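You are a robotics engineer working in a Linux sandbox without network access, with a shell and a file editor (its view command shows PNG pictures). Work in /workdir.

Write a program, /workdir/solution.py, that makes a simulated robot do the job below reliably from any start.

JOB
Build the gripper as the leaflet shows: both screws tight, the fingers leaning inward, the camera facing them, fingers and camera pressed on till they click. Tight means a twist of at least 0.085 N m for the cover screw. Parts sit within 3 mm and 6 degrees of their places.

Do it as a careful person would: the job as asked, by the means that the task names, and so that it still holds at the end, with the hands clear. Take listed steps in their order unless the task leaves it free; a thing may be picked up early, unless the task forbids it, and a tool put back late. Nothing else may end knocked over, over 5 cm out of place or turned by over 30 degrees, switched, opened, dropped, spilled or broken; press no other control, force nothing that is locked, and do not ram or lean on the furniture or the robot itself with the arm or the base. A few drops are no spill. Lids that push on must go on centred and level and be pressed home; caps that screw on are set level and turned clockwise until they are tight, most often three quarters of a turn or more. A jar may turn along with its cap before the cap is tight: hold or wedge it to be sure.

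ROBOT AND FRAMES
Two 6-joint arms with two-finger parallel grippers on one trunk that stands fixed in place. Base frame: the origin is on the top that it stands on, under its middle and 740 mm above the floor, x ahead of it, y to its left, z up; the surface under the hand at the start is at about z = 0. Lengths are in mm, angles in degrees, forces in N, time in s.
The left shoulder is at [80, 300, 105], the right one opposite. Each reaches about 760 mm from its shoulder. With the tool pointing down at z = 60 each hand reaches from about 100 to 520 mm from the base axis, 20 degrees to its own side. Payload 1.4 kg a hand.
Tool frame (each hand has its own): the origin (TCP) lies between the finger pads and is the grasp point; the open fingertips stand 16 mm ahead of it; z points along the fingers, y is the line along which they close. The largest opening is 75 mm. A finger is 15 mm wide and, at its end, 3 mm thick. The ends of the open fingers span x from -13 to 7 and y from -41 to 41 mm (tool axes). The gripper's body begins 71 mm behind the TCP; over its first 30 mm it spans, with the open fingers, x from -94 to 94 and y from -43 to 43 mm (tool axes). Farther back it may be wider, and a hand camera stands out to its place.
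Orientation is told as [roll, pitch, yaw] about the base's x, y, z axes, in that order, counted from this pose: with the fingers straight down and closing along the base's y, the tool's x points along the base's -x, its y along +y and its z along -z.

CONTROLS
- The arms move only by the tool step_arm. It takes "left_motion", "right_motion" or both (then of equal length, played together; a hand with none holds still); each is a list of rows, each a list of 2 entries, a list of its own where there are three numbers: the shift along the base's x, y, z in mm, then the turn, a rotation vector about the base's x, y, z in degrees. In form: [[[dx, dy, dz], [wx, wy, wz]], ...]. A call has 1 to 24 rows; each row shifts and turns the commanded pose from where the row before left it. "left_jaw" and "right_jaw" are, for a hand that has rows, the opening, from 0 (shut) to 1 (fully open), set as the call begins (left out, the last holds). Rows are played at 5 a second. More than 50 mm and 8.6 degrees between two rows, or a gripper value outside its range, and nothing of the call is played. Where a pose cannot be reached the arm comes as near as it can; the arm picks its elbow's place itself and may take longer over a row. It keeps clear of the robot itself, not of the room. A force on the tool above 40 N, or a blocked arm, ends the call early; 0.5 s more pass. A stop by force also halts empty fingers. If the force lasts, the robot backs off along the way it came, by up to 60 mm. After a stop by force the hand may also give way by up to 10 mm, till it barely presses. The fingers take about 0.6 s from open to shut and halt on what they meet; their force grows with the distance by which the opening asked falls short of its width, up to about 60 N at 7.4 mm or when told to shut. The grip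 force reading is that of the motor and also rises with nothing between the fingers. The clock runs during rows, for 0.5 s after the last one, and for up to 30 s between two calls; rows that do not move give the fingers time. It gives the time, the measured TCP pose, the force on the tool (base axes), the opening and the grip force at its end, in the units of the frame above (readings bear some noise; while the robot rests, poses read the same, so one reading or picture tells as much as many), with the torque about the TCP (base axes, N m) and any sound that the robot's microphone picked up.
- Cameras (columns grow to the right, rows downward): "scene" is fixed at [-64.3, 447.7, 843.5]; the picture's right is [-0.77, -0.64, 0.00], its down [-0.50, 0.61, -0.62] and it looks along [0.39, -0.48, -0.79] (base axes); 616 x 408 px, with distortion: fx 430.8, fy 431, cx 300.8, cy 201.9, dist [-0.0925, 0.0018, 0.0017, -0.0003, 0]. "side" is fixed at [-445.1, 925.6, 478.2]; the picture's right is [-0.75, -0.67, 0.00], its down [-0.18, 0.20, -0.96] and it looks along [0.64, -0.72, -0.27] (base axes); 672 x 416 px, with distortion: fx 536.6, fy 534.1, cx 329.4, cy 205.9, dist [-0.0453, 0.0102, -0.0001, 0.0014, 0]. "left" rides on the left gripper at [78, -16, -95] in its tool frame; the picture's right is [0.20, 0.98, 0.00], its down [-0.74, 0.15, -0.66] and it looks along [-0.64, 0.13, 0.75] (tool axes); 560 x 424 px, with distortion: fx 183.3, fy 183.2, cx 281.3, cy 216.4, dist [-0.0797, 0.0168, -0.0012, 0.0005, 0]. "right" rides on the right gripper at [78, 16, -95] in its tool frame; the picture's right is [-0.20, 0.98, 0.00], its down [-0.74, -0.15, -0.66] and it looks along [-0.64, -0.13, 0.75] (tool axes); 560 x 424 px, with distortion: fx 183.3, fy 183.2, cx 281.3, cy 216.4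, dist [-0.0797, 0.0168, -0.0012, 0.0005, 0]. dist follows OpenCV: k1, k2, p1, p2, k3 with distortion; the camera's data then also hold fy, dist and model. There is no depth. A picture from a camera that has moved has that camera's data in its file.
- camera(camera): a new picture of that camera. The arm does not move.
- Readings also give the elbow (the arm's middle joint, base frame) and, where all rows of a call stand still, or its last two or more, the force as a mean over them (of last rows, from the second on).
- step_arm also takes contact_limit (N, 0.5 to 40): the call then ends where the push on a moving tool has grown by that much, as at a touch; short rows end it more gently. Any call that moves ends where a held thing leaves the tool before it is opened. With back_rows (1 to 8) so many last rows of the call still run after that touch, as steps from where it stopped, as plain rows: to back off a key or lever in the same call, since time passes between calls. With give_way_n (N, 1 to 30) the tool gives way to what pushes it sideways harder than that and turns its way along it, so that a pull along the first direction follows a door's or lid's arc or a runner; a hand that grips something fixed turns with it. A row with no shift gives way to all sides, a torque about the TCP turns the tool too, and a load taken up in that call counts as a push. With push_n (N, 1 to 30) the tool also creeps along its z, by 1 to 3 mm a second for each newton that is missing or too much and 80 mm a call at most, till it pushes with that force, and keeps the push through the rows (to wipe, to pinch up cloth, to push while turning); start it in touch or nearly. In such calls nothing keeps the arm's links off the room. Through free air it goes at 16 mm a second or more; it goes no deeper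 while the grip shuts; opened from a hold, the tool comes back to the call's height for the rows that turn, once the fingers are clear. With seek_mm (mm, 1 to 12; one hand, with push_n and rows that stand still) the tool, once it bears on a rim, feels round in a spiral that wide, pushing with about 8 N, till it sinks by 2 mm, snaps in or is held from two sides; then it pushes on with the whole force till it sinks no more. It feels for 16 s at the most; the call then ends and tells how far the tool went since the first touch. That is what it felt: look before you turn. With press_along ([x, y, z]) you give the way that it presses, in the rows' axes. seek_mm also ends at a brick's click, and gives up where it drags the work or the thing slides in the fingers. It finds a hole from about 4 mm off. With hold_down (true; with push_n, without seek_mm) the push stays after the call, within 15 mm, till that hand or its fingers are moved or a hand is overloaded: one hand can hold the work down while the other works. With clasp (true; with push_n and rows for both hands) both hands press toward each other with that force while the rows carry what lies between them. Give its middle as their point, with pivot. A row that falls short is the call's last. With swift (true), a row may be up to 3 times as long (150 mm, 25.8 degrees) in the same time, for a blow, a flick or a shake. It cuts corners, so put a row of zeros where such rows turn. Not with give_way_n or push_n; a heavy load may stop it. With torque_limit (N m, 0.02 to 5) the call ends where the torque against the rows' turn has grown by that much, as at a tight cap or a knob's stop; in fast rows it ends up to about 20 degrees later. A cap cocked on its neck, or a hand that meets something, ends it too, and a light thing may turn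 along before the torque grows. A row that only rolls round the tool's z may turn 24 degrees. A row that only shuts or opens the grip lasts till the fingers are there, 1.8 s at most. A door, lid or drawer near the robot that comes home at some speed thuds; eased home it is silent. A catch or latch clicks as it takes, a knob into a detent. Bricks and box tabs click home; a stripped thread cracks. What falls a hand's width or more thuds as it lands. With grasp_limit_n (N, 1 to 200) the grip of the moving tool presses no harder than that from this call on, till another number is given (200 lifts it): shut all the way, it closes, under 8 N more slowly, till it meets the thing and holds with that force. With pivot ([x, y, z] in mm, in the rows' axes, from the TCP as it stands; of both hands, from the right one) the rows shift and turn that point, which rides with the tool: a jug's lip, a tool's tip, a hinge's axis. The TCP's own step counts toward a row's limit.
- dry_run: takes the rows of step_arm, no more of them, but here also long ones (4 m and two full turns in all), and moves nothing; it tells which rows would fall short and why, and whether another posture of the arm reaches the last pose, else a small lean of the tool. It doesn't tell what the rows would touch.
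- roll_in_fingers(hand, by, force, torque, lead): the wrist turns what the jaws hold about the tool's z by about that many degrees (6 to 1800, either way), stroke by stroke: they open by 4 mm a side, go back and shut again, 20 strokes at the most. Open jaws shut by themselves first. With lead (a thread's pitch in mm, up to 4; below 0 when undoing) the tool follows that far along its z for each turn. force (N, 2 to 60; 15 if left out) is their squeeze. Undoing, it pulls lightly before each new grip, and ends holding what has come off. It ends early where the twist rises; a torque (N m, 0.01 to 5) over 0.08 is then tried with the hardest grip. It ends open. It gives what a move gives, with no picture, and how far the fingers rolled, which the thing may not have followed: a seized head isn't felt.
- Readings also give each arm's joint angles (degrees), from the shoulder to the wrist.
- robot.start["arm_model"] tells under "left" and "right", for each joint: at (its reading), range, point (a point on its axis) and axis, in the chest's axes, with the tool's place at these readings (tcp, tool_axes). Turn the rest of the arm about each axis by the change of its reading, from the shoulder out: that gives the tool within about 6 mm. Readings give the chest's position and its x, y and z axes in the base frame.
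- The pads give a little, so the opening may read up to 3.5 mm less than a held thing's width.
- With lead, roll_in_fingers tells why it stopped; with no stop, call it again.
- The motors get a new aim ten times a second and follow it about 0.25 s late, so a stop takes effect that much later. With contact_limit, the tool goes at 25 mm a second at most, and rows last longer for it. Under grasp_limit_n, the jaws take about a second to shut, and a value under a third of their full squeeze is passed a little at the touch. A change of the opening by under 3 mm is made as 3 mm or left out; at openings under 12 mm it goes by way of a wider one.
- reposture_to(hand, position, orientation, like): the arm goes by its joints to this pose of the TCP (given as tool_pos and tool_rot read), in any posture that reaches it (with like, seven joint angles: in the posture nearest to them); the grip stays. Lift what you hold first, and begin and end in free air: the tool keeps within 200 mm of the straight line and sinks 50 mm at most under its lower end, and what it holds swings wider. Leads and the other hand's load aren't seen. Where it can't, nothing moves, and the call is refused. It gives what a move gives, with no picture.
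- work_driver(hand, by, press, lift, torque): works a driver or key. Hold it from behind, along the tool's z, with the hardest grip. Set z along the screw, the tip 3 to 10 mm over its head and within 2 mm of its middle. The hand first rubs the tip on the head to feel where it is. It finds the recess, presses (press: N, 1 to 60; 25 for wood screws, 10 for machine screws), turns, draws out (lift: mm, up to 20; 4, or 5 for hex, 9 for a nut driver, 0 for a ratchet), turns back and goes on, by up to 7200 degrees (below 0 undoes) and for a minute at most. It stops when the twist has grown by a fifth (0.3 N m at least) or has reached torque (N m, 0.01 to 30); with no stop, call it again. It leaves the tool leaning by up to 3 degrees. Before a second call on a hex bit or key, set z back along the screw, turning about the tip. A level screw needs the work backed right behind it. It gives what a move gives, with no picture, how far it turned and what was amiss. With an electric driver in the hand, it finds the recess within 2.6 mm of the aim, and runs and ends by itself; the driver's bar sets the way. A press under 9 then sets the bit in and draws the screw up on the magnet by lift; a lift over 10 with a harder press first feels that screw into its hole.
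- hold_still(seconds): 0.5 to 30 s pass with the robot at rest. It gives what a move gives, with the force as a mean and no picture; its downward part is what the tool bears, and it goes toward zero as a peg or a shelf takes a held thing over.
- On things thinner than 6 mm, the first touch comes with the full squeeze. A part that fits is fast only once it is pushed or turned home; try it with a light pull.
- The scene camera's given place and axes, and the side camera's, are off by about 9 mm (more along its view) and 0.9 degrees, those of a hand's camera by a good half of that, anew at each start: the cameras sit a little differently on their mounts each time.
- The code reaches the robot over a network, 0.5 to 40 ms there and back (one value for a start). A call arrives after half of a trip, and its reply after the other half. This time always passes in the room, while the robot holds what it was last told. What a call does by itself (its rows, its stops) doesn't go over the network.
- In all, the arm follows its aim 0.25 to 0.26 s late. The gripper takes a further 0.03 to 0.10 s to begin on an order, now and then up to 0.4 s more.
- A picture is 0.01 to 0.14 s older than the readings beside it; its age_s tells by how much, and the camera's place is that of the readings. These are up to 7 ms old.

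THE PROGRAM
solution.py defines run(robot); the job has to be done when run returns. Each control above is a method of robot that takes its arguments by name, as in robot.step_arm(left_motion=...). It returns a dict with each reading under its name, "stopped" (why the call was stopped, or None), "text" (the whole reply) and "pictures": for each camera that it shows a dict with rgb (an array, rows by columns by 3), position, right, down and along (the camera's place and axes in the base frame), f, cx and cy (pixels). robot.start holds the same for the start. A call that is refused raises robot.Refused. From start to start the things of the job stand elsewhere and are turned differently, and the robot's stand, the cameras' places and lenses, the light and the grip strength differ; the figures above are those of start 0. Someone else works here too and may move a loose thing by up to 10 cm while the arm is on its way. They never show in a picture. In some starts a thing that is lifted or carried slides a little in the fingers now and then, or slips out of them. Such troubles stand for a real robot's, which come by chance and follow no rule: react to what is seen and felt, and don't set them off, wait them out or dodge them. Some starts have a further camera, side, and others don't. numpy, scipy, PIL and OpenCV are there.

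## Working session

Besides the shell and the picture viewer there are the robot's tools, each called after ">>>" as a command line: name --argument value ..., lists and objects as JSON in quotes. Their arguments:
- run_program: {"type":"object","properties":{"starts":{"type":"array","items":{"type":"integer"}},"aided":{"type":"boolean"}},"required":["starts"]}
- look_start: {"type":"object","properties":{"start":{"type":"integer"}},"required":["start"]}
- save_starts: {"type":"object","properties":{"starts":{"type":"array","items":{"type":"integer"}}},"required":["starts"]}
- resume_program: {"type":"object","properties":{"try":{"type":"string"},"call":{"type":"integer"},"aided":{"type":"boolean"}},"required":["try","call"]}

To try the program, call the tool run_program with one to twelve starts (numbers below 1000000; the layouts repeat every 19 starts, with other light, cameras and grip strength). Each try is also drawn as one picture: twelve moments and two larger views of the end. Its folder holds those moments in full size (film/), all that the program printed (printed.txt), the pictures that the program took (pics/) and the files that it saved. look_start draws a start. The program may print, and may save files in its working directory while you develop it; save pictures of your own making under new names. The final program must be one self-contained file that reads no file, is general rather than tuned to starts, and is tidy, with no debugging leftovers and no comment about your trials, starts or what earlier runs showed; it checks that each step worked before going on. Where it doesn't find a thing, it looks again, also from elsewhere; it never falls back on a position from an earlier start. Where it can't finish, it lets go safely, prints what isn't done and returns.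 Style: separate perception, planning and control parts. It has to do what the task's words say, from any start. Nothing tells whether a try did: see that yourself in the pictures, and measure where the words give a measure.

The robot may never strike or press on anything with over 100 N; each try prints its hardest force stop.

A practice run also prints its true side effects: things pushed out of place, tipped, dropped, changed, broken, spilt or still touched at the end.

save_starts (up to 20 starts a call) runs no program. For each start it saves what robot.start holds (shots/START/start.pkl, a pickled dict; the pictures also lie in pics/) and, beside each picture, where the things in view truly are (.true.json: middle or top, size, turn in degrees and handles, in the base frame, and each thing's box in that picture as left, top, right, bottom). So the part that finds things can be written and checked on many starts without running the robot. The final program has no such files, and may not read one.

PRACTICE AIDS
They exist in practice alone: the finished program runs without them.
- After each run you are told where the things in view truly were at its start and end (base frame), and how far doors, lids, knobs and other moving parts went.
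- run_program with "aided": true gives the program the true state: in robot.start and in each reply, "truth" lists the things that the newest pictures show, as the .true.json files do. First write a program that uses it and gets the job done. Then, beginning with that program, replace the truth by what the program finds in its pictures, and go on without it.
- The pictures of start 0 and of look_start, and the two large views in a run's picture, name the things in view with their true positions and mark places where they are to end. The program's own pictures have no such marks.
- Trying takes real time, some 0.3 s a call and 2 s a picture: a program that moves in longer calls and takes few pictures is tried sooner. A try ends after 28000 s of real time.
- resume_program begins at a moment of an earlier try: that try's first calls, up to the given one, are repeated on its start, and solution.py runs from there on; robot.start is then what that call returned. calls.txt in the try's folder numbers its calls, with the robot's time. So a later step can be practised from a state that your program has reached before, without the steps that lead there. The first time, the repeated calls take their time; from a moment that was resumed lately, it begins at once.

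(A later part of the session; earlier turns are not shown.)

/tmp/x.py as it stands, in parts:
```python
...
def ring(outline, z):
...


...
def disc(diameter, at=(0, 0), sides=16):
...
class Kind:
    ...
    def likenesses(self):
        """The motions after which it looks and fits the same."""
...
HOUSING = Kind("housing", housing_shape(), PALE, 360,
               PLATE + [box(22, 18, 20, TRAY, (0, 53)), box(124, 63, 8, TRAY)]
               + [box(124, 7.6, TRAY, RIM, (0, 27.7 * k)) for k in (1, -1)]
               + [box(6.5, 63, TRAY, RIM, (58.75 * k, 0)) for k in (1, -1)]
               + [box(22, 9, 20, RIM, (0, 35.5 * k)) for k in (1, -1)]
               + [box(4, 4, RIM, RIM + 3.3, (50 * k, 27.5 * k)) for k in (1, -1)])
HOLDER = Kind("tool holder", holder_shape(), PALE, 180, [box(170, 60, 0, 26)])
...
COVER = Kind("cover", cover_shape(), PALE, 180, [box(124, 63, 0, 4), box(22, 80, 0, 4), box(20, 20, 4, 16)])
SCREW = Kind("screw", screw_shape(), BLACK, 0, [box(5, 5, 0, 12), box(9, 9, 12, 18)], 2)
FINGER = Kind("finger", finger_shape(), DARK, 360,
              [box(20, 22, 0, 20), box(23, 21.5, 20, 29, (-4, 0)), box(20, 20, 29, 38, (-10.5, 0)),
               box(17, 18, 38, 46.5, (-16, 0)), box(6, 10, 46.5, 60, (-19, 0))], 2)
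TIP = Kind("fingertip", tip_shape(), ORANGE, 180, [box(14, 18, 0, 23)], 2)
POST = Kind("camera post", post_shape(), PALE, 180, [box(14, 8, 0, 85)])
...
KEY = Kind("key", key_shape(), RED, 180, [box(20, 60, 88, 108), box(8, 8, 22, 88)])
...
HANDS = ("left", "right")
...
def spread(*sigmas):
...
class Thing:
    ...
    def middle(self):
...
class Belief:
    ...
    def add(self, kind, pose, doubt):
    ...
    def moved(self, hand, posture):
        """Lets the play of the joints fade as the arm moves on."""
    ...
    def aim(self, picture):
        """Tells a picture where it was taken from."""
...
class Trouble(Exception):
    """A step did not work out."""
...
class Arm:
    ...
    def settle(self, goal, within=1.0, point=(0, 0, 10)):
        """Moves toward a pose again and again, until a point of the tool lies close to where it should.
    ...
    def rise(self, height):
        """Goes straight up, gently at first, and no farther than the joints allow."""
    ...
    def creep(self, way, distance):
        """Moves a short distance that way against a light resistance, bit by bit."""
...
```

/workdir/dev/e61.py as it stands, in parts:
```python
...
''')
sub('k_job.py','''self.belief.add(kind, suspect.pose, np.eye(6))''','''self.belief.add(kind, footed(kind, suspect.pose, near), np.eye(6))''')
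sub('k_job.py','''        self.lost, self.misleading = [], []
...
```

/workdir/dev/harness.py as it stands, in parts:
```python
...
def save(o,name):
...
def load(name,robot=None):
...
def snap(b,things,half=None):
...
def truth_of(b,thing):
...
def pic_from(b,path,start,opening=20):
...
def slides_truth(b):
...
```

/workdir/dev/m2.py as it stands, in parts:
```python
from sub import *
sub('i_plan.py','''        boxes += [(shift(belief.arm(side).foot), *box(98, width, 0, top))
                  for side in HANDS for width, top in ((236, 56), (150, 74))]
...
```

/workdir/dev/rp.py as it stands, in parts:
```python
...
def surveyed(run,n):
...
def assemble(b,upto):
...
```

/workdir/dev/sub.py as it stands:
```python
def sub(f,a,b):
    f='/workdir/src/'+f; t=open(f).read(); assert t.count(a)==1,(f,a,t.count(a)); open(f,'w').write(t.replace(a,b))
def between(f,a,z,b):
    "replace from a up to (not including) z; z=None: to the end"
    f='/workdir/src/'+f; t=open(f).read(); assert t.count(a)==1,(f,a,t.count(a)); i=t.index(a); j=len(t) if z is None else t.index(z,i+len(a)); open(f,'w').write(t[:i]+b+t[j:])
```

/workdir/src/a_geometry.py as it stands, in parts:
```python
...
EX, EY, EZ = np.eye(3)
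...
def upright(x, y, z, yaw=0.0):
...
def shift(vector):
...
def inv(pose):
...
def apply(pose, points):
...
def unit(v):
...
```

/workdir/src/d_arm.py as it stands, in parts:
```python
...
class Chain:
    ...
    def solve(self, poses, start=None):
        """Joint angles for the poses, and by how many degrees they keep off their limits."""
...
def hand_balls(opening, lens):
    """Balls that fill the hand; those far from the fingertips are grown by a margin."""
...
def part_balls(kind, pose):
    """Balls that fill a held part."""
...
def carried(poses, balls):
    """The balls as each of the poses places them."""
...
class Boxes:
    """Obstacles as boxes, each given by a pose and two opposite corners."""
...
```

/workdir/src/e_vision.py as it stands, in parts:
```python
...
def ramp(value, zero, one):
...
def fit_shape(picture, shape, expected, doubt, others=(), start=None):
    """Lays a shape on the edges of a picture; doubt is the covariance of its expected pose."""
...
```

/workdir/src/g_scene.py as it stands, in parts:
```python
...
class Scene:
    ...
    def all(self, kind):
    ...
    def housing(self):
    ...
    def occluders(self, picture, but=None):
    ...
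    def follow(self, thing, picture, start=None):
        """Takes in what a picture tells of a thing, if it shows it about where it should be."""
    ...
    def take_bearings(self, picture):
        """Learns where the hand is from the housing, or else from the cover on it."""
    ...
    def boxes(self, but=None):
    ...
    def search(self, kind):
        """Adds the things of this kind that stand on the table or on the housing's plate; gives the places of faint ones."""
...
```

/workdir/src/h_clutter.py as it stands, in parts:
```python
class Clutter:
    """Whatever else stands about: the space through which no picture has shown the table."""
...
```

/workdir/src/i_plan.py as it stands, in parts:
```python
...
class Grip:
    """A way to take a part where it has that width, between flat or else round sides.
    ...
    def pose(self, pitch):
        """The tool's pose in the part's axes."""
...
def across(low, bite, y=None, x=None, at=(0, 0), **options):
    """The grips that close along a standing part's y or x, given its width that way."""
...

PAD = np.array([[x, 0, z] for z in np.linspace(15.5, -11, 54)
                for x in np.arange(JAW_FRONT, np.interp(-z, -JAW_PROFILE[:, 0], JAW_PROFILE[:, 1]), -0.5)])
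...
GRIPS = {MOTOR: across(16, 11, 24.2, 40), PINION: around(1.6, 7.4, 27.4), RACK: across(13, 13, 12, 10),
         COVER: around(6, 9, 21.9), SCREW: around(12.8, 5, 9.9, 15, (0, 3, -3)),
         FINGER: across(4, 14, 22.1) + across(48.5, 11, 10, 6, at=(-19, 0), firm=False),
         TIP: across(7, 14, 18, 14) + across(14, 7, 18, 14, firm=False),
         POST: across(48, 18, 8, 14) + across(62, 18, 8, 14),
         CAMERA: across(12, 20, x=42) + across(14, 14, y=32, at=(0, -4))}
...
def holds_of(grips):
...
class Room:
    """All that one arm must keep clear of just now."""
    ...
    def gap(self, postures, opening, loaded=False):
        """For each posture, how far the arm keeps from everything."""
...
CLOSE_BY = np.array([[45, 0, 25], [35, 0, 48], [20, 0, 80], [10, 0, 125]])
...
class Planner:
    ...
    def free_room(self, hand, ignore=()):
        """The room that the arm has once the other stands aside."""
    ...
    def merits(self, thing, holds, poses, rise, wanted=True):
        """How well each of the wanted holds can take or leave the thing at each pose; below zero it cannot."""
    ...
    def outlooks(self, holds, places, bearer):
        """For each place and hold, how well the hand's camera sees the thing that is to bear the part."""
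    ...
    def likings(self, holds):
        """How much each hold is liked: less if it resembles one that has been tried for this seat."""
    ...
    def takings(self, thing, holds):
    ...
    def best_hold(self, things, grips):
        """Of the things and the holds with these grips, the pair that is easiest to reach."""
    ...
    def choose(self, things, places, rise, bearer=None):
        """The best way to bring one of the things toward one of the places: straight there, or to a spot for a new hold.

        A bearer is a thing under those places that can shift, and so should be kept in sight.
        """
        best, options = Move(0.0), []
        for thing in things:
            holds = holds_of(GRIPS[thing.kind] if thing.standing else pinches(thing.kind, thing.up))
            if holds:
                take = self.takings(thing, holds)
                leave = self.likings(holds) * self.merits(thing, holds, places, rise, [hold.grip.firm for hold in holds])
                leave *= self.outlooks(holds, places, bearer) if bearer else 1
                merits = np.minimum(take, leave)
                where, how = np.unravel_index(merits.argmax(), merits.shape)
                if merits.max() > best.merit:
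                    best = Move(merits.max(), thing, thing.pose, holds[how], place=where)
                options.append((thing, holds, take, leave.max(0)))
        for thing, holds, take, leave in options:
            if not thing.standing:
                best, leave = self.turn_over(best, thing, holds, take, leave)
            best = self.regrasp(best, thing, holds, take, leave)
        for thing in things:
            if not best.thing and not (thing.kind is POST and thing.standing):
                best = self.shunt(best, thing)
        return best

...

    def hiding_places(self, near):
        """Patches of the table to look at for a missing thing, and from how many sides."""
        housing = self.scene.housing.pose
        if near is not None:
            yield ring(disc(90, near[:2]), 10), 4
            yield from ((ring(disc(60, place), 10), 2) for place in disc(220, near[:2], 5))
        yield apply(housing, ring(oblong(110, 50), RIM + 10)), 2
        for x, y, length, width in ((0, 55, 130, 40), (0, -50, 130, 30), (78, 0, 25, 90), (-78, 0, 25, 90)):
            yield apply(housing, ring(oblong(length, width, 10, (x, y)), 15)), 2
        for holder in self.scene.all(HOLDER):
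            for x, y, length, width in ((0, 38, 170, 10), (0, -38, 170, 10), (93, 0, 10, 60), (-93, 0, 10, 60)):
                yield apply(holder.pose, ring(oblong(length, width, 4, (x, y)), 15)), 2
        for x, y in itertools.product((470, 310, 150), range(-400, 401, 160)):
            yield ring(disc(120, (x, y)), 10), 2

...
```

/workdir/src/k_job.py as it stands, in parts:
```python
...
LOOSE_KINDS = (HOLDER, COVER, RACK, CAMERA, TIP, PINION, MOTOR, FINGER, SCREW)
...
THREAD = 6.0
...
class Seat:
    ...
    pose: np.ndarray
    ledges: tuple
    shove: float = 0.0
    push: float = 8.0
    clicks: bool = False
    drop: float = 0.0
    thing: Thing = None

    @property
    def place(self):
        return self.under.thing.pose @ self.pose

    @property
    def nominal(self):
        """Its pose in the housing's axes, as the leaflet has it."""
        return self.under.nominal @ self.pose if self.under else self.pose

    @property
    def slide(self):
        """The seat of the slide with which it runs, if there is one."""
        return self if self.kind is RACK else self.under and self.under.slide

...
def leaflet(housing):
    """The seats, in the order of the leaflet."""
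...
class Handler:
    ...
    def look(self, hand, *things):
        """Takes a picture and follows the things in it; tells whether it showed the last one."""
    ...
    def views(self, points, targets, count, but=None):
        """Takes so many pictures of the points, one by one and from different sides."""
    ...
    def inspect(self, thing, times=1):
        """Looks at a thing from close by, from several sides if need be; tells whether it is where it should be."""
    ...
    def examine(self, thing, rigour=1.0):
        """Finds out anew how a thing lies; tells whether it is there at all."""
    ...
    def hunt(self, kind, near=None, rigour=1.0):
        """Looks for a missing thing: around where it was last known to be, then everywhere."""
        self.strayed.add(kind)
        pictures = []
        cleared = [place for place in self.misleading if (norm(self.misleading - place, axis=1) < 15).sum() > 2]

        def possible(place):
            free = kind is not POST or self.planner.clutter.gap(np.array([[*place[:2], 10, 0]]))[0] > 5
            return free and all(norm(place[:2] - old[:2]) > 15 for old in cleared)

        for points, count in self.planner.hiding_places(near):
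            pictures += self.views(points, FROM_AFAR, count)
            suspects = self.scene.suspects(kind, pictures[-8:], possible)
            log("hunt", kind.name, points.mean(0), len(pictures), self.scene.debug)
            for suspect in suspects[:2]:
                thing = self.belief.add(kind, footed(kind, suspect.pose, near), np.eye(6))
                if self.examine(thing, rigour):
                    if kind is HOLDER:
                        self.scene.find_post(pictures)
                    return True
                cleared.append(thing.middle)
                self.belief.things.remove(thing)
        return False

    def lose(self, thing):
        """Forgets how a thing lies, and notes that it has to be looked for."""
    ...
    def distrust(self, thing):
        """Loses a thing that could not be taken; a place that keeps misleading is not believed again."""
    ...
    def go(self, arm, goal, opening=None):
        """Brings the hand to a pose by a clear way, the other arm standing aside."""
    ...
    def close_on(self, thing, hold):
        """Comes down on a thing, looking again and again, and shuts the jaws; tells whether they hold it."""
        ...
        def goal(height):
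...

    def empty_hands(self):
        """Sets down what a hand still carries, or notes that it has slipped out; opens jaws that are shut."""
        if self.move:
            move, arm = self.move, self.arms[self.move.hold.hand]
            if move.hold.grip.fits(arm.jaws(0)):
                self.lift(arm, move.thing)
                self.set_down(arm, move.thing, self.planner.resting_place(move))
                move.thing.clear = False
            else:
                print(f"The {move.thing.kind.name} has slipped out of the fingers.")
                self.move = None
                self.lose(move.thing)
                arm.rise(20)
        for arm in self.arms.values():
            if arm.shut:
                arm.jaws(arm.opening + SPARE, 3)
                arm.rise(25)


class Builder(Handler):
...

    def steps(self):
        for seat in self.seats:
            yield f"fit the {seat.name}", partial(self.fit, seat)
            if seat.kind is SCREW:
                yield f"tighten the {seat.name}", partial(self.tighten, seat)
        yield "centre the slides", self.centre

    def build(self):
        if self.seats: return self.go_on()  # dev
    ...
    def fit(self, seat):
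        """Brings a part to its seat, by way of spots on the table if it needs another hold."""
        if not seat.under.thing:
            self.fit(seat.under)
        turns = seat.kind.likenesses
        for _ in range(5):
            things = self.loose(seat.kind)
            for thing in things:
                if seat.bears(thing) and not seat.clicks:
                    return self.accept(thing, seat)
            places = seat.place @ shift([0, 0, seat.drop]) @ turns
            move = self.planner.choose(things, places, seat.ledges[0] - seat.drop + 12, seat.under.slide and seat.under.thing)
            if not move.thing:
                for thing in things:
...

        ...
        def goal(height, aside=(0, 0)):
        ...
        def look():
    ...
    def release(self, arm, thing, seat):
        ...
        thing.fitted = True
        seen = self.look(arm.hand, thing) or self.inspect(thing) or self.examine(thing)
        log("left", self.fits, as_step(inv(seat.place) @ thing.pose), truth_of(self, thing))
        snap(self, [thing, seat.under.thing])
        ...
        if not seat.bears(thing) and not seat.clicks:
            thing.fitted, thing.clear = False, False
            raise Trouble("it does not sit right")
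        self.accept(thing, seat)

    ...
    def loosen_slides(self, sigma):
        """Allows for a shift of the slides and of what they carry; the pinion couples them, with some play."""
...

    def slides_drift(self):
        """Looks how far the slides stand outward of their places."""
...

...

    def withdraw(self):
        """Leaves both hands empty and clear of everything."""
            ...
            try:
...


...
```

```bash
cd /workdir/dev; python - <<'E'
from sub import *
sub('k_job.py','''            move = self.planner.choose(things, places, seat.ledges[0] - seat.drop + 12, seat.under.slide and seat.under.thing)
''','''            bearer = seat.under.thing if seat.under.slide else None
            move = self.planner.choose(things, places, seat.ledges[0] - seat.drop + 12, bearer)
''')
sub('k_job.py','''        seen = self.look(arm.hand, thing) or self.inspect(thing) or self.examine(thing)
''','''        self.confirm(thing, seat, self.look(arm.hand, thing))

    def confirm(self, thing, seat, seen):
        """Makes sure that a part sits in its seat, with more looks if it has not just been seen; else frees the seat."""
        seen = seen or self.inspect(thing) or self.examine(thing)
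''')
sub('k_job.py','''            self.belief.things.remove(thing)
            raise Trouble("it has fallen off its seat")
''','''            self.belief.things.remove(thing)
            seat.thing = None
            raise Trouble(f"the {seat.name} has fallen off its seat")
''')
sub('k_job.py','''            thing.fitted, thing.clear = False, False
            raise Trouble("it does not sit right")
''','''            seat.thing, thing.fitted, thing.clear = None, False, False
            raise Trouble(f"the {seat.name} does not sit right")
''')
sub('k_job.py','''                yield f"tighten the {seat.name}", partial(self.tighten, seat)
''','''                yield f"tighten the {seat.name}", partial(self.tighten, seat)
            if seat is self.tips[-1]:
                yield "check the fingertips", self.check_tips
''')
sub('k_job.py','''    def steps(self):
''','''    @property
    def tips(self):
        return [seat for seat in self.seats if seat.kind is TIP]

    def steps(self):
''')
s=open('/workdir/src/k_job.py').read()
a=s.index('    def slides_drift(self):'); z=s.index('    def withdraw(self):')
s=s[:a]+'''    def check_tips(self):
        """Makes sure that both fingertips are still on; tells how far the slides stand outward of their places."""
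        for seat in self.tips:
            if not seat.thing:
                self.fit(seat)
        tips = [seat.thing for seat in self.tips]
        self.loosen_slides(1.5)
        pictures = self.views(np.vstack([tip.points for tip in tips]), CLOSE_BY, 3)
        fits = [(thing, self.scene.follow(thing, picture)) for picture in pictures for thing in self.scene.all(FINGER) + tips]
        log("drift", [(inv(self.scene.housing.pose @ s.nominal) @ s.thing.pose)[0, 3] for s in self.seats if s.slide], slides_truth(self), [f and (f.quality, f.bare) for t, f in fits if t.kind is TIP])
        snap(self, tips + self.scene.all(FINGER), 50)
        for tip, seat in zip(tips, self.tips):
            self.confirm(tip, seat, any(thing is tip and fit and fit.bare > 0.4 for thing, fit in fits))
        return np.mean([(inv(self.scene.housing.pose @ seat.nominal) @ seat.thing.pose)[0, 3] for seat in self.tips])

    def centre(self):
        """Pressing parts on shifts the slides: leads them back to their places by a fingertip."""
        play, drift = 0.7, self.check_tips()
        for _ in range(6):
            tip, hold = self.planner.best_hold(self.scene.all(TIP), across(11, 10, y=18))
            if abs(drift) < 0.4 or not tip:
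                break
            arm = self.arms[hold.hand]
            self.go(arm, shift([0, 0, 30]) @ tip.pose @ hold.pose, hold.grip.opening)
            self.look(arm.hand, tip)
            if self.close_on(tip, hold):
                log("gripped", arm.pose[:3, 3], arm.force, slides_truth(self))
                arm.creep(-np.sign(drift) * tip.pose[:3, 0], abs(drift) + play)
                log("led", arm.pose[:3, 3], arm.force)
            self.empty_hands()
            before, drift = drift, self.check_tips()
            play = max(play + 0.6 * np.sign(before * drift), 0.3)
        if abs(drift) > 2.5:
            raise Trouble("they stand too far from their places")

'''+s[z:]
open('/workdir/src/k_job.py','w').write(s)
E
cat > t78.py <<'E'
from rp import *
b,start,F=surveyed('057_start226',226); S=b.scene
for kind in LOOSE_KINDS[1:]: S.search(kind)
b.planner.clutter=Clutter(S)
for t in list(b.belief.things):
    if t.kind not in (HOUSING,HOLDER,KEY): print(t.kind.name,t.middle.round()); b.belief.things.remove(t)
save(b,'/tmp/b226.pkl')
assemble(b,13)
print([(s.name,s.thing.middle.round()) for s in b.tips])
b.loosen_slides(1.5)
for c in (914,916,920,941,945,947,966,970,972,987,991,993):
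    P=pic_from(b,F[c],start); b.belief.moved(P.hand,P.postures[P.hand]); ok=S.take_bearings(P)
    out=[]
    for t in S.all(FINGER)+[s.thing for s in b.tips]:
        b.belief.aim(P); ex,sl=b.belief.seen(t,P); f=fit_shape(P,t.kind.shape,ex,sl@b.belief.cov@sl.T,S.occluders(P,t))
        g=S.follow(t,P); out.append((t.kind.name[-3:],f and (f.quality,f.bare),bool(g)))
    log(c,ok,out)
E
time python t78.py
```

```text
housing left ((0.89,0.76),(0.83,0.72),(0.87,0.64))
left 10 True
housing right ((0.87,0.68),(0.83,0.54))
right 20 True
camera post [ 460. -119.   47.]
cover [452. 335.   8.]
toothed slide [227. 294.  14.]
toothed slide [304. 495.  14.]
camera [321.  23.  17.]
fingertip [ 552. -175.   12.]
fingertip [464. 184.  12.]
pinion [509. 214.   4.]
motor [282. 117.  19.]
finger [ 379. -143.   30.]
finger [221.  70.  30.]
screw [349. -75.   9.]
screw [216. -86.   9.]
[('first fingertip', array([380., 104., 125.])), ('second fingertip', array([379., 138., 125.]))]
914 True ((ger,(1.19,0.50),True),(ger,(1.22,0.58),True),(tip,(0.58,1.00),False),(tip,(1.33,1.00),True))
916 True ((ger,(1.29,0.40),True),(ger,(1.30,0.58),True),(tip,(0.63,1.00),False),(tip,(1.18,0.94),True))
920 True ((ger,(1.37,0.54),True),(ger,(1.30,0.57),True),(tip,(0.57,0.90),False),(tip,(1.42,1.00),True))
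941 True ((ger,(1.38,0.54),True),(ger,(1.31,0.56),True),(tip,(0.62,0.90),False),(tip,(1.43,1.00),True))
945 True ((ger,(1.35,0.29),True),(ger,(1.16,0.60),True),(tip,(0.27,1.00),False),(tip,(1.19,0.95),True))
947 True ((ger,(1.37,0.26),True),(ger,(1.18,0.60),True),(tip,(0.27,0.93),False),(tip,(1.21,0.95),True))
966 True ((ger,(1.34,0.56),True),(ger,(1.32,0.56),True),(tip,(0.50,0.85),False),(tip,(1.41,1.00),True))
970 True ((ger,(1.31,0.31),True),(ger,(1.14,0.59),True),(tip,(0.29,1.00),False),(tip,(1.20,0.95),True))
972 True ((ger,(1.41,0.26),True),(ger,(1.18,0.59),True),(tip,(0.36,0.95),False),(tip,(1.08,0.98),True))
987 True ((ger,(1.32,0.55),True),(ger,(1.30,0.56),True),(tip,(0.58,0.91),False),(tip,(1.42,1.00),True))
991 True ((ger,(1.29,0.32),True),(ger,(1.16,0.59),True),(tip,(0.31,1.00),False),(tip,(1.11,0.95),True))
993 True ((ger,(1.39,0.26),True),(ger,(1.18,0.59),True),(tip,(0.38,0.89),False),(tip,(1.17,0.95),True))
real	0m28.888s
user	0m33.821s
sys	0m1.604s
```

```bash
cd /workdir/dev; cat > t79.py <<'E'
from rp import *
def show(tag,m,seat):
    if not m.thing: print(tag,'NONE'); return
    h=m.hold; goal=(seat.place@seat.kind.likenesses[m.place] if m.spot is None else m.spot)@h.pose
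    log(tag,m.merit,h.hand,h.grip,'z at take',(m.source@h.pose)[:3,2],'spot' if m.spot is not None else 'direct','cam side',goal[:3,0])
b=load('/tmp/b226.pkl'); assemble(b,10); S=b.scene; seat=b.seats[10]; places=seat.place@TIP.likenesses
t=b.belief.add(TIP,upright(552,-175,0,-112),spread(1,1,1,1,1,1))
for bearer in None,seat.under.thing: show('far tip',b.planner.choose([t],places,24,bearer),seat)
holds=holds_of(GRIPS[TIP]); o=b.planner.outlooks(holds,places,seat.under.thing); m=b.planner.merits(t,holds,places,24)
for g in GRIPS[TIP][:4]:
    for hand in HANDS:
        k=[i for i,h in enumerate(holds) if h.grip is g and h.hand==hand]; log(g,hand,o[0,k],'\n        ',m[0,k])
for yaw in 0,20,45,90:
  for dx,dy in (0,0),(-1,2),(4,-3):
    t.pose=shift([dx,dy,0])@S.housing.pose@upright(0,0,78.5,yaw); t0=time.time()
    show(f'boss {yaw} {dx} {dy}',b.planner.choose([t],places,24,seat.under.thing),seat)
E
time python t79.py
```

```text
far tip 0.68 right G(180,w18,lip0) z at take [0.23 0.57 -0.79] direct cam side [0.00 -0.79 -0.62]
far tip 0.36 right G(90,w14,lip0) z at take [0.32 -0.13 -0.94] spot cam side [-0.00 -0.94 -0.34]
G(0,w18,lip0) left [1.00 1.00 1.00 1.00 1.00 1.00 1.00 1.00 0.93 0.25 0.25 0.25 0.25] 
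         [1.00 1.00 1.00 1.00 1.00 0.77 0.45 -1.00 -1.00 -1.00 -1.00 -1.00 -1.00]
G(0,w18,lip0) right [1.00 1.00 1.00 1.00 1.00 1.00 1.00 1.00 0.93 0.25 0.25 0.25 0.25] 
         [-1.00 -1.00 -1.00 -1.00 -1.00 -1.00 -1.00 -1.00 -1.00 -1.00 1.00 1.00 1.00]
G(180,w18,lip0) left [1.00 1.00 1.00 1.00 1.00 1.00 1.00 1.00 1.00 1.00 1.00 1.00 1.00] 
         [-1.00 -1.00 -1.00 -1.00 -1.00 -1.00 -1.00 0.75 1.00 1.00 1.00 1.00 1.00]
G(180,w18,lip0) right [1.00 1.00 1.00 1.00 1.00 1.00 1.00 1.00 1.00 1.00 1.00 1.00 1.00] 
         [-1.00 -1.00 -1.00 -1.00 -1.00 -1.00 -1.00 -1.00 -1.00 -1.00 -1.00 -1.00 -1.00]
G(90,w14,lip0) left [1.00 1.00 1.00 1.00 1.00 1.00 1.00 1.00 1.00 1.00 1.00 1.00 1.00] 
         [-1.00 -1.00 -1.00 -1.00 -1.00 -1.00 -1.00 -1.00 -1.00 -1.00 -1.00 -1.00 -1.00]
G(90,w14,lip0) right [1.00 1.00 1.00 1.00 1.00 1.00 1.00 1.00 1.00 1.00 1.00 1.00 1.00] 
         [-1.00 -1.00 -1.00 -1.00 -1.00 -1.00 -1.00 -1.00 -1.00 -1.00 -1.00 -1.00 -1.00]
G(-90,w14,lip0) left [1.00 1.00 1.00 1.00 1.00 1.00 1.00 1.00 1.00 1.00 1.00 1.00 1.00] 
         [-1.00 -1.00 -1.00 -1.00 -1.00 -1.00 -1.00 1.00 1.00 1.00 1.00 1.00 1.00]
G(-90,w14,lip0) right [1.00 1.00 1.00 1.00 1.00 1.00 1.00 1.00 1.00 1.00 1.00 1.00 1.00] 
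         [-1.00 -1.00 -1.00 -1.00 -1.00 -1.00 -1.00 -1.00 -1.00 -1.00 -1.00 -1.00 1.00]
boss 0 0 0 NONE
boss 0 -1 2 NONE
boss 0 4 -3 NONE
boss 20 0 0 NONE
boss 20 -1 2 NONE
boss 20 4 -3 NONE
boss 45 0 0 0.15 right G(135,w20.836257305290065,lip0) z at take [-0.00 0.50 -0.87] spot cam side [0.61 -0.61 -0.50]
boss 45 -1 2 NONE
boss 45 4 -3 NONE
boss 90 0 0 NONE
boss 90 -1 2 NONE
boss 90 4 -3 NONE
real	0m9.883s
user	0m17.594s
sys	0m0.292s
```

```bash
cd /workdir/dev; cat > t80.py <<'E'
from rp import *
new=Room.ease
def old(self,tools,opening,width,rise): return new(self,tools,opening,opening+3,rise)
b=load('/tmp/b226.pkl'); S=b.scene; b.seats=leaflet(S.housing)
for seat in b.seats:
    t=b.belief.add(seat.kind,upright(250,0,0,30),spread(1,1,1,1,1,1)); holds=holds_of(GRIPS[seat.kind]); R=[]
    places=seat.place@shift([0,0,seat.drop])@seat.kind.likenesses
    for f in old,new:
        Room.ease=f; R.append(b.planner.merits(t,holds,places,seat.ledges[0]-seat.drop+12,[h.grip.firm for h in holds]))
    o=b.planner.outlooks(holds,places,seat.under.thing) if seat.under.slide else np.ones(R[0].shape)
    log(seat.name,(R[0]>0).sum(),(R[1]>0).sum(),R[0][R[0]>0].sum(),R[1][R[1]>0].sum(),'seen',(R[1]*o)[R[1]>0].sum(),R[0].max(),(R[1]*o).max())
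    t.pose=seat.place@shift([0,0,-THREAD*(seat.kind is SCREW)]); t.fitted=True; seat.thing=t
for f in old,new:
    Room.ease=f; holds=holds_of(across(11,10,y=18))
    for t in S.all(TIP): log('centre',(b.planner.takings(t,holds)>0).sum(),b.planner.takings(t,holds).max())
E
time python t80.py
```

```text
motor 60 60 44.21 44.21 seen 44.21 0.82 0.82
pinion 324 324 210.01 210.01 seen 210.01 1.00 1.00
first slide 31 31 28.83 28.83 seen 28.83 1.00 1.00
second slide 33 33 31.15 31.15 seen 31.15 1.00 1.00
cover 170 164 157.41 155.24 seen 155.24 1.00 1.00
first screw 11496 11496 10762.54 10762.54 seen 10762.54 1.00 1.00
second screw 14664 14664 13731.99 13731.13 seen 13731.13 1.00 1.00
first finger 18 18 16.36 15.90 seen 14.81 1.00 1.00
second finger 21 21 19.98 19.46 seen 17.30 1.00 1.00
first fingertip 48 48 46.21 46.12 seen 43.71 1.00 1.00
second fingertip 46 46 43.95 43.95 seen 39.45 1.00 1.00
camera post 76 76 70.54 70.54 seen 70.54 1.00 1.00
camera 20 20 18.52 18.52 seen 18.52 1.00 1.00
centre 15 0.90
centre 14 0.86
centre 12 0.90
centre 14 0.86
real	0m9.074s
user	0m15.534s
sys	0m0.109s
```

```bash
cd /workdir/dev; grep -n "^JAW_PROFILE\|^JAW_FRONT" -A2 ../src/*.py; sed -n '/^def finger_shape/,/^def post_shape/p' ../src/c_parts.py; cat > t81.py <<'E'
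from rp import *
def grabs2(kind, up, spare, high):
    grips, lying = [], kind.lying(up)
    points, centre = apply(lying, kind.shape.point), apply(lying, kind.centre)
    depth = min(centre[2] - 1.6, 4) if not high else centre[2]-max(points[:,2].max()-high,1.6)
    for yaw in range(0, 360, 15):
        base = upright(*centre[:2], centre[2] - depth, yaw)
        x, y, _ = apply(inv(base), points).T
        y = y[np.abs(x) < 14]
        if len(y) and np.ptp(y) < 62:
            base = inv(lying) @ base @ shift([0, (y.min() + y.max()) / 2, 0])
            grips += [Grip(base, np.ptp(y), high or depth + 5, lip=lip, firm=False, spare=spare, slack=np.ptp(y) - 2.5) for lip in (0,3,-3)]
    return grips
b=load('/tmp/b226.pkl'); assemble(b,10); S=b.scene; seat=b.seats[10]
t=b.belief.add(TIP,upright(552,-175,0,-112),spread(1,1,1,1,1,1))
cases=[(f'boss {yaw} {dx} {dy}',shift([dx,dy,0])@S.housing.pose@upright(0,0,78.5,yaw)) for yaw in (0,20,90) for dx,dy in ((0,0),(-1,2),(4,-3))]
cases+=[(f'lying {u} {yaw}',S.housing.pose@upright(0,0,78.5,yaw)@TIP.lying(np.array(u,float))) for u in ((1,0,0),(0,1,0)) for yaw in (0,45,90)]
cases+=[(f'cover {x} {y}',S.housing.pose@upright(x,y,67.5,yaw)@TIP.lying(np.array((1,0,0),float))) for x,y,yaw in ((16,20,0),(16,-20,0),(-16,-20,0),(-25,22,0))]
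for tag,t.pose in cases:
    out=[]
    for spare,high in (9,0),(5,0),(9,6),(5,6),(4,5):
        m=b.planner.takings(t,holds_of(grabs2(TIP,t.up,spare,high))); out.append(((m>0).sum(),m.max()))
    log(tag,out)
E
time python t81.py
```

```text
../src/c_parts.py:206:JAW_PROFILE = np.array([[15.5, -4.3, 0, 2.75], [0.5, -17.9, 0, 5.3], [-11.3, -28.9, 0.8, 7.5],
../src/c_parts.py-207-                        [-31.5, -47.5, 2.1, 15.8], [-50.5, -67.6, 3.5, 24], [-64, -94, 3.5, 25], [-74, -94, 3.5, 25]])
../src/c_parts.py:208:JAW_FRONT = 6.6
../src/c_parts.py-209-
../src/c_parts.py-210-
def finger_shape():
    """Its origin lies under its socket, and it leans toward -x."""
    foot = oblong(20, 22.1)
    shape = Shape().loft([ring(foot, 0), ring(foot, 18.1), ring(oblong(10, 16, at=(-19, 0)), 46.5)], paint=DARK)
    shape.prism(oblong(6, 10, at=(-19, 0)), 46.5, 60, kind="boss", paint=DARK)
    return shape.socket(10.3, 12.3, 12.5, DARK).finish(1.2)


def tip_shape():
    shape = Shape().loft(chamfered(14, 18, 0, 23, 2, radius=2), paint=ORANGE, soft=(1, 2))
    return shape.socket(6.3, 10.3, 14, ORANGE).finish(1)


def post_shape():
boss 0 0 0 ((0,-0.21),(0,-0.21),(0,-0.21),(0,-0.21),(0,-0.21))
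boss 0 -1 2 ((0,-0.21),(0,-0.21),(0,-0.21),(0,-0.21),(0,-0.21))
boss 0 4 -3 ((0,-0.21),(0,-0.21),(0,-0.21),(0,-0.21),(0,-0.21))
boss 20 0 0 ((0,-0.21),(0,-0.21),(0,-0.21),(0,-0.21),(0,-0.21))
boss 20 -1 2 ((0,-0.21),(0,-0.21),(0,-0.21),(0,-0.21),(0,-0.21))
boss 20 4 -3 ((0,-0.21),(0,-0.21),(0,-0.21),(0,-0.21),(0,-0.21))
boss 90 0 0 ((0,-0.21),(0,-0.21),(0,-0.21),(0,-0.21),(0,-0.21))
boss 90 -1 2 ((0,-0.21),(0,-0.21),(0,-0.21),(0,-0.21),(0,-0.21))
boss 90 4 -3 ((0,-0.21),(0,-0.21),(0,-0.21),(0,-0.21),(0,-0.21))
lying (1, 0, 0) 0 ((0,-0.21),(0,-0.21),(0,-0.21),(0,-0.21),(0,-0.21))
lying (1, 0, 0) 45 ((57,0.69),(57,0.69),(57,0.73),(57,0.73),(55,0.70))
lying (1, 0, 0) 90 ((44,0.31),(44,0.31),(49,0.38),(49,0.38),(48,0.38))
lying (0, 1, 0) 0 ((46,0.31),(46,0.31),(49,0.34),(49,0.34),(48,0.34))
lying (0, 1, 0) 45 ((46,0.35),(46,0.35),(47,0.38),(47,0.38),(48,0.38))
lying (0, 1, 0) 90 ((0,-0.21),(0,-0.21),(0,-0.21),(0,-0.21),(0,-0.21))
cover 16 20 ((2,0.14),(2,0.14),(4,0.48),(4,0.48),(6,0.51))
cover 16 -20 ((16,0.38),(17,0.38),(33,0.43),(34,0.46),(38,0.54))
cover -16 -20 ((11,0.38),(11,0.38),(17,0.38),(19,0.38),(24,0.40))
cover -25 22 ((5,0.58),(5,0.66),(5,0.66),(6,0.66),(7,0.64))
real	1m25.533s
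user	2m42.915s
sys	0m4.574s
```

```bash
cd /workdir/dev; grep -n "def part_balls" -A12 ../src/d_arm.py; python - <<'E'
from sub import *
sub('i_plan.py','''PAD = np.array(''','''def nudges(thing, way):
    """Places for the shut jaws just behind a thing, from which they can push it that way."""
    hull, heading = apply(thing.pose, thing.kind.shape.hull), np.degrees(np.arctan2(way[1], way[0]))
    behind = thing.middle + way * (((hull - thing.middle) @ way).min() - 10)
    bases = [upright(*behind[:2], hull[:, 2].min() + 3.5, heading + turn) for turn in range(0, 360, 90)]
    return [Grip(inv(thing.pose) @ base, 0, 4, firm=False, spare=0) for base in bases]


PAD = np.array(''')
sub('i_plan.py','''    def hiding_places(self, near):
''','''    def sweep(self, thing):
        """Where the shut jaws start and how they move to push a thing most into the open, if they can do so at all."""
        best, body, others = (0, None, None), part_balls(thing.kind, shift(4 * EZ) @ thing.pose), self.scene.boxes(thing)
        for way in ring(unit(disc(2, sides=24)), 0):
            shifts = np.array([shift(distance * way) for distance in (0, 8, 16, 24)])
            gaps = np.minimum(*(obstacles.gap(carried(shifts, body)).min(1) for obstacles in (others, self.clutter)))
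            if gaps.min() > min(gaps[0], 0) - 1:
                holds = holds_of(nudges(thing, way))
                merits = self.likings(holds) * self.merits(thing, holds, shifts @ thing.pose, 30).min(0)
                merits *= 1 + ramp(gaps[-1], 0, 15) - 0.5 * way @ unit(thing.middle - [260, 0, 0])
                if merits.max() > best[0]:
                    best = merits.max(), holds[merits.argmax()], 24 * way
        return best[1:]

    def hiding_places(self, near):
''')
sub('k_job.py','''    def empty_hands(self):
''','''    def sweep(self, thing):
        """Pushes a thing that no hand can take a little way aside, if there is room for that."""
        hold, stroke = self.planner.sweep(thing)
        if hold:
            arm, thing.clear = self.arms[hold.hand], False
            self.go(arm, shift([0, 0, 30]) @ thing.pose @ hold.pose, 0)
            for height in 12, 0:
                self.look(hold.hand, thing)
                arm.settle(shift([0, 0, height]) @ thing.pose @ hold.pose, 1.2)
            log("sweep", hold.hand, stroke, arm.pose[:3, 2], self.fits, truth_of(self, thing))
            snap(self, [thing], 50)
            arm.slide([shift(share * stroke) @ arm.pose for share in np.linspace(0.1, 1, 10)])
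            arm.rise(30)

    def empty_hands(self):
''')
sub('k_job.py','''                for thing in things:
                    self.distrust(thing)
''','''                for thing in things:
                    if not (thing.kind is POST and thing.standing):
                        self.sweep(thing)
                    self.distrust(thing)
''')
E
cat > t82.py <<'E'
from rp import *
b=load('/tmp/b226.pkl'); assemble(b,10); S=b.scene; seat=b.seats[10]
t=b.belief.add(TIP,upright(552,-175,0,-112),spread(1,1,1,1,1,1))
cases=[(f'boss {yaw} {dx} {dy}',shift([dx,dy,0])@S.housing.pose@upright(0,0,78.5,yaw)) for yaw in (0,20,90) for dx,dy in ((0,0),(-1,2),(4,-3))]
cases+=[(f'lying {u} {yaw}',S.housing.pose@upright(0,0,78.5,yaw)@TIP.lying(np.array(u,float))) for u,yaw in (((1,0,0),0),((0,1,0),90))]
for tag,t.pose in cases:
    t0=time.time(); h,w=b.planner.sweep(t); log(tag,h and (h.hand,(t.pose@h.pose)[:3,2],(t.pose@h.pose)[:3,1],w),time.time()-t0)
E
time python t82.py
```

```text
117:def part_balls(kind, pose):
118-    """Balls that fill a held part."""
119-    balls = []
120-    for low, high in kind.boxes:
121-        counts = np.ceil((high - low) / np.clip((high - low).min(), 8, 14)).astype(int)
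122-        cell = (high - low) / counts
123-        centres = low + cell * (np.array(list(np.ndindex(*counts))) + 0.5)
124-        balls.append(np.c_[apply(pose, centres), np.full(len(centres), 0.42 * norm(cell))])
125-    return np.vstack(balls)
126-
127-
128-def carried(poses, balls):
129-    """The balls as each of the poses places them."""
boss 0 0 0 None 0.35
boss 0 -1 2 None 0.45
boss 0 4 -3 None 0.32
boss 20 0 0 None 0.42
boss 20 -1 2 None 0.35
boss 20 4 -3 None 0.34
boss 90 0 0 None 0.31
boss 90 -1 2 None 0.23
boss 90 4 -3 None 0.29
lying (1, 0, 0) 0 None 0.64
lying (0, 1, 0) 90 None 0.53
real	0m4.628s
user	0m8.839s
sys	0m0.204s
```

```bash
cd /workdir/dev; cat > t83.py <<'E'
from rp import *
b=load('/tmp/b226.pkl'); assemble(b,10); S=b.scene; P=b.planner
thing=b.belief.add(TIP,S.housing.pose@upright(0,0,78.5,0),spread(1,1,1,1,1,1))
body, others = part_balls(thing.kind, shift(4 * EZ) @ thing.pose), S.boxes(thing)
log(COVER.boxes, HOUSING.boxes)
for way in ring(unit(disc(2, sides=24)), 0)[::3]:
    shifts = np.array([shift(distance * way) for distance in (0, 8, 16, 24)])
    holds=holds_of(nudges(thing,way)); m=P.merits(thing, holds, shifts @ thing.pose, 30)
    log(way,[o.gap(carried(shifts, body)).min(1) for o in (others,P.clutter)],(m>0).sum(1))
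    if abs(way[0])>.99:
        for hand in HANDS:
            room=P.free_room(hand,[thing]); H=[h for h in holds if h.hand==hand]
            for sh in shifts[[0,2]]:
                q,sp=room.arm.solve(np.array([sh@thing.pose@h.pose for h in H])); g=np.where(sp>2.5,room.gap(q,0),-99); print(hand,g.round().astype(int).reshape(4,-1))
        part = Boxes([(np.eye(4), *corners) for corners in thing.kind.boxes]); print('part',part.gap(carried(np.array([h.pose for h in H]), hand_balls(9, room.lens))).min(1).round().reshape(4,-1))
E
python t83.py
```

```text
([[-62.00 -31.50 0.00] [62.00 31.50 4.00]],[[-11.00 -40.00 0.00] [11.00 40.00 4.00]],[[-10.00 -10.00 4.00] [10.00 10.00 16.00]]) ([[-79.50 -51.50 0.00] [79.50 69.50 8.00]],[[65.75 55.75 8.00] [74.25 64.25 12.00]],[[65.75 -46.25 8.00] [74.25 -37.75 12.00]],[[-74.25 55.75 8.00] [-65.75 64.25 12.00]],[[-74.25 -46.25 8.00] [-65.75 -37.75 12.00]],[[-11.00 44.00 20.00] [11.00 62.00 52.05]],[[-62.00 -31.50 8.00] [62.00 31.50 52.05]],[[-62.00 23.90 52.05] [62.00 31.50 62.55]],[[-62.00 -31.50 52.05] [62.00 -23.90 62.55]],[[55.50 -31.50 52.05] [62.00 31.50 62.55]],[[-62.00 -31.50 52.05] [-55.50 31.50 62.55]],[[-11.00 31.00 20.00] [11.00 40.00 62.55]],[[-11.00 -40.00 20.00] [11.00 -31.00 62.55]],[[48.00 25.50 62.55] [52.00 29.50 65.85]],[[-52.00 -29.50 62.55] [-48.00 -25.50 65.85]])
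[1.00 0.00 0.00] ([1.20 1.20 1.32 5.08],[192.57 185.16 177.79 170.49]) [5 2 0 0]
left [[-99 -99 -99 -99  -9  -8  -8  -8  -6  -3  -3   2   8]
 [ -8  -5  -4  -4  -4  -4  -3 -99 -99 -99 -99 -99 -99]
 [-99 -99 -99 -99 -99 -99 -99 -99 -99 -99 -99 -99 -99]
 [-99 -99 -99 -99  -9  -8  -8  -8  -6  -4  -3  -3  -4]]
left [[-99 -99 -99 -99 -99  -8  -8  -8  -8  -8  -6  -4  -3]
 [ -9  -9 -10  -8  -8  -8  -8 -99 -99 -99 -99 -99 -99]
 [-99 -99 -99 -99 -99 -99 -99 -99 -99 -99 -99 -99 -99]
 [-99 -99 -99 -99 -12 -12 -12 -12 -11 -10  -7  -9  -9]]
right [[-99 -99 -99 -99 -99 -99 -99 -99 -99  -3  -3   2   8]
 [-99 -99 -99 -99 -99 -99 -99 -99 -99 -10  -8  -8  -8]
 [  3   6   7   7 -99 -99 -99 -99 -99 -99 -99 -99 -99]
 [-99 -99 -99 -99 -99 -99 -99 -99 -99 -99 -99 -99 -99]]
right [[-99 -99 -99 -99 -99 -99 -99 -99 -99  -8  -6  -4  -3]
 [-99 -99 -99 -99 -99 -99 -99 -99 -99 -12 -12 -11 -12]
 [-99 -99 -99 -99 -99 -99 -99 -99 -99 -99 -99 -99 -99]
 [-99 -99 -99 -99 -99 -99 -99 -99 -99 -99 -99 -99 -99]]
part [[-3. -3. -3. -3. -3. -3. -3. -3. -3. -1.  1.  2.  2.]
 [-3. -1. -1. -1. -1. -1. -1. -1. -1. -1. -1. -0. -0.]
 [-3. -2. -0.  1.  3.  3.  2.  1. -1. -2. -3. -3. -3.]
 [-3. -1. -1. -1. -1. -1. -1. -1. -1. -1. -1. -0. -0.]]
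[0.71 0.71 0.00] ([1.20 -0.25 -4.28 -5.98],[192.57 187.32 182.11 176.91]) [0 0 0 0]
[0.00 1.00 0.00] ([1.20 -1.72 -9.00 -11.70],[192.57 192.57 192.57 192.57]) [0 0 0 0]
[-0.71 0.71 0.00] ([1.20 -0.27 -4.34 -6.07],[192.57 197.83 203.11 208.41]) [0 0 0 0]
[-1.00 0.00 0.00] ([1.20 1.20 1.32 5.08],[192.57 200.02 207.50 215.02]) [1 0 0 0]
left [[-99 -99 -99 -99 -99 -99 -99 -99 -99 -99 -99 -99 -99]
 [-99 -99 -99 -99  -9  -8  -8  -8  -6  -4  -3  -3  -4]
 [-99 -99 -99 -99 -99   4  -1  -6  -8 -11  -8 -10  -8]
 [ -8  -5  -4  -4  -4  -3  -3  -6 -99 -99 -99 -99 -99]]
left [[-99 -99 -99 -99 -99 -99 -99 -99 -99 -99 -99 -99 -99]
 [-99 -99 -99 -99 -12 -12 -12 -12 -11 -10  -7  -9  -9]
 [-99 -99 -99 -99 -99  -8  -8  -8  -8  -8  -8  -6  -5]
 [ -9  -9 -10  -8  -8  -8  -8 -99 -99 -99 -99 -99 -99]]
right [[-99 -99 -99 -99 -99 -99 -99 -99 -99 -99 -99 -99 -99]
 [-99 -99 -99 -99 -99 -99 -99 -99 -99 -99 -99 -99 -99]
 [-99 -99 -99 -99 -99 -99 -99 -99 -99 -99  -8 -10  -8]
 [-99 -99 -99 -99 -99 -99 -99 -99 -99 -10  -8  -8  -8]]
right [[-99 -99 -99 -99 -99 -99 -99 -99 -99 -99 -99 -99 -99]
 [-99 -99 -99 -99 -99 -99 -99 -99 -99 -99 -99 -99 -99]
 [-99 -99 -99 -99 -99 -99 -99 -99 -99  -8  -8  -6  -5]
 [-99 -99 -99 -99 -99 -99 -99 -99 -99 -12 -12 -11 -12]]
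part [[-3. -3. -3. -3. -3. -3. -3. -3. -3. -1.  1.  2.  2.]
 [-3. -1. -1. -1. -1. -1. -1. -1. -1. -1. -1. -0. -0.]
 [-3. -2. -0.  1.  3.  3.  2.  1. -1. -2. -3. -3. -3.]
 [-3. -1. -1. -1. -1. -1. -1. -1. -1. -1. -1. -0. -0.]]
[-0.71 -0.71 0.00] ([1.20 -0.25 -4.28 -5.98],[192.57 197.83 203.11 208.41]) [0 0 0 0]
[-0.00 -1.00 0.00] ([1.20 -1.72 -9.00 -11.70],[192.57 192.57 192.57 192.57]) [0 0 0 0]
[0.71 -0.71 0.00] ([1.20 -0.27 -4.34 -6.07],[192.57 187.32 182.11 176.91]) [0 0 0 0]
```

```bash
cd /workdir/dev; python - <<'E'
from sub import *
sub('i_plan.py','''    bases = [upright(*behind[:2], hull[:, 2].min() + 3.5, heading + turn) for turn in range(0, 360, 90)]
''','''    bases = [upright(*behind[:2], level, heading + turn)
             for level in (hull[:, 2].min() + 3.5, hull[:, 2].max() - 5.5) for turn in range(0, 360, 90)]
''')
E
sed -i 's/reshape(4,-1)/reshape(8,-1)[[4,6]]/g; s/shifts\[\[0,2\]\]/shifts[[2,3]]/; s/^log(COVER.*//' t83.py; python t83.py; python t82.py
```

```text
[1.00 0.00 0.00] ([1.20 1.20 1.32 5.08],[192.57 185.16 177.79 170.49]) [22 8 2 0]
left [[-99 -99 -99 -99 -99  -3  -3  -3  -3  -3  -2  -1   1]
 [-99 -99 -99 -99 -99 -99 -99 -99 -99 -99 -99 -99 -99]]
left [[-99 -99 -99 -99 -99  -3  -3  -3  -3  -3  -3  -3  -2]
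 [-99 -99 -99 -99 -99 -99 -99 -99 -99 -99 -99 -99 -99]]
right [[-99 -99 -99 -99 -99 -99 -99 -99 -99 -99  -2  -1   1]
 [-99 -99 -99 -99 -99 -99 -99 -99 -99 -99 -99 -99 -99]]
right [[-99 -99 -99 -99 -99 -99 -99 -99 -99 -99  -3  -3  -2]
 [-99 -99 -99 -99 -99 -99 -99 -99 -99 -99 -99 -99 -99]]
part [[-3. -3. -1. -2. -0.  0.  1.  1.  2.  2.  2.  3.  4.]
 [-3. -0. -0.  1.  3.  3.  3.  4.  4.  4.  4.  3.  2.]]
[0.71 0.71 0.00] ([1.20 -0.25 -4.28 -5.98],[192.57 187.32 182.11 176.91]) [0 0 1 0]
[0.00 1.00 0.00] ([1.20 -1.72 -9.00 -11.70],[192.57 192.57 192.57 192.57]) [0 0 0 0]
[-0.71 0.71 0.00] ([1.20 -0.27 -4.34 -6.07],[192.57 197.83 203.11 208.41]) [0 0 0 0]
[-1.00 0.00 0.00] ([1.20 1.20 1.32 5.08],[192.57 200.02 207.50 215.02]) [10 0 0 4]
left [[-99 -99 -99 -99 -99 -99 -99 -99 -99 -99 -99 -99 -99]
 [-99 -99 -99 -99 -99  -3  -3  -3  -3  -3  -3  -3  -2]]
left [[-99 -99 -99 -99 -99 -99 -99 -99 -99 -99 -99 -99 -99]
 [-99 -99 -99 -99 -99  -3  -3  -3  -3  -3  -1   0   1]]
right [[-99 -99 -99 -99 -99 -99 -99 -99 -99 -99 -99 -99 -99]
 [-99 -99 -99 -99 -99 -99 -99 -99 -99 -99  -3  -3  -2]]
right [[-99 -99 -99 -99 -99 -99 -99 -99 -99 -99 -99 -99 -99]
 [-99 -99 -99 -99 -99 -99 -99 -99 -99 -99  -1   0   1]]
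part [[-3. -3. -1. -2. -0.  0.  1.  1.  2.  2.  2.  3.  4.]
 [-3. -0. -0.  1.  3.  3.  3.  4.  4.  4.  4.  3.  2.]]
[-0.71 -0.71 0.00] ([1.20 -0.25 -4.28 -5.98],[192.57 197.83 203.11 208.41]) [0 0 0 0]
[-0.00 -1.00 0.00] ([1.20 -1.72 -9.00 -11.70],[192.57 192.57 192.57 192.57]) [0 0 2 0]
[0.71 -0.71 0.00] ([1.20 -0.27 -4.34 -6.07],[192.57 187.32 182.11 176.91]) [0 0 0 0]
boss 0 0 0 (left,[0.76 -0.20 -0.62],[0.26 0.97 -0.00],[23.18 -6.21 0.00]) 1.11
boss 0 -1 2 (left,[0.68 -0.18 -0.71],[0.26 0.97 -0.00],[23.18 -6.21 0.00]) 1.60
boss 0 4 -3 None 1.00
boss 20 0 0 (left,[0.76 -0.20 -0.62],[0.26 0.97 -0.00],[23.18 -6.21 0.00]) 1.51
boss 20 -1 2 (left,[0.68 -0.18 -0.71],[0.26 0.97 -0.00],[23.18 -6.21 0.00]) 1.43
boss 20 4 -3 None 1.13
boss 90 0 0 (left,[0.76 -0.20 -0.62],[0.26 0.97 -0.00],[23.18 -6.21 0.00]) 1.25
boss 90 -1 2 (left,[0.68 -0.18 -0.71],[0.26 0.97 -0.00],[23.18 -6.21 0.00]) 0.98
boss 90 4 -3 None 1.09
lying (1, 0, 0) 0 None 1.42
lying (0, 1, 0) 90 None 1.35
```

```bash
cd /workdir/dev; python - <<'E'
from sub import *
sub('i_plan.py','''    bases = [upright(*behind[:2], level, heading + turn)
             for level in (hull[:, 2].min() + 3.5, hull[:, 2].max() - 5.5) for turn in range(0, 360, 90)]
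    return [Grip(inv(thing.pose) @ base, 0, 4, firm=False, spare=0) for base in bases]
''','''    stands = itertools.product((hull[:, 2].min() + 3.5, hull[:, 2].max() - 5), (0, 4, -4), range(0, 360, 90))
    return [Grip(inv(thing.pose) @ upright(*behind[:2], level, heading) @ upright(0, aside, 0, turn), 0, 4, spare=0)
            for level, aside, turn in stands]
''')
sub('i_plan.py','(0, 8, 16, 24)])','(0, 11, 22)])')
sub('i_plan.py','24 * way','22 * way')
E
python t82.py
```

```text
boss 0 0 0 (left,[0.17 -0.00 -0.98],[0.00 1.00 -0.00],[-22.00 0.00 0.00]) 2.43
boss 0 -1 2 (left,[0.59 -0.16 -0.79],[0.26 0.97 -0.00],[21.25 -5.69 0.00]) 2.73
boss 0 4 -3 (left,[0.59 -0.16 -0.79],[0.26 0.97 -0.00],[21.25 -5.69 0.00]) 2.06
boss 20 0 0 (left,[0.17 -0.00 -0.98],[0.00 1.00 -0.00],[-22.00 0.00 0.00]) 3.00
boss 20 -1 2 (left,[0.59 -0.16 -0.79],[0.26 0.97 -0.00],[21.25 -5.69 0.00]) 2.53
boss 20 4 -3 None 1.66
boss 90 0 0 (left,[0.17 -0.00 -0.98],[0.00 1.00 -0.00],[-22.00 0.00 0.00]) 0.81
boss 90 -1 2 (left,[0.68 -0.18 -0.71],[0.26 0.97 -0.00],[21.25 -5.69 0.00]) 2.28
boss 90 4 -3 None 2.31
lying (1, 0, 0) 0 None 2.76
lying (0, 1, 0) 90 (right,[0.79 0.00 -0.62],[0.00 1.00 -0.00],[22.00 0.00 0.00]) 0.86
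```

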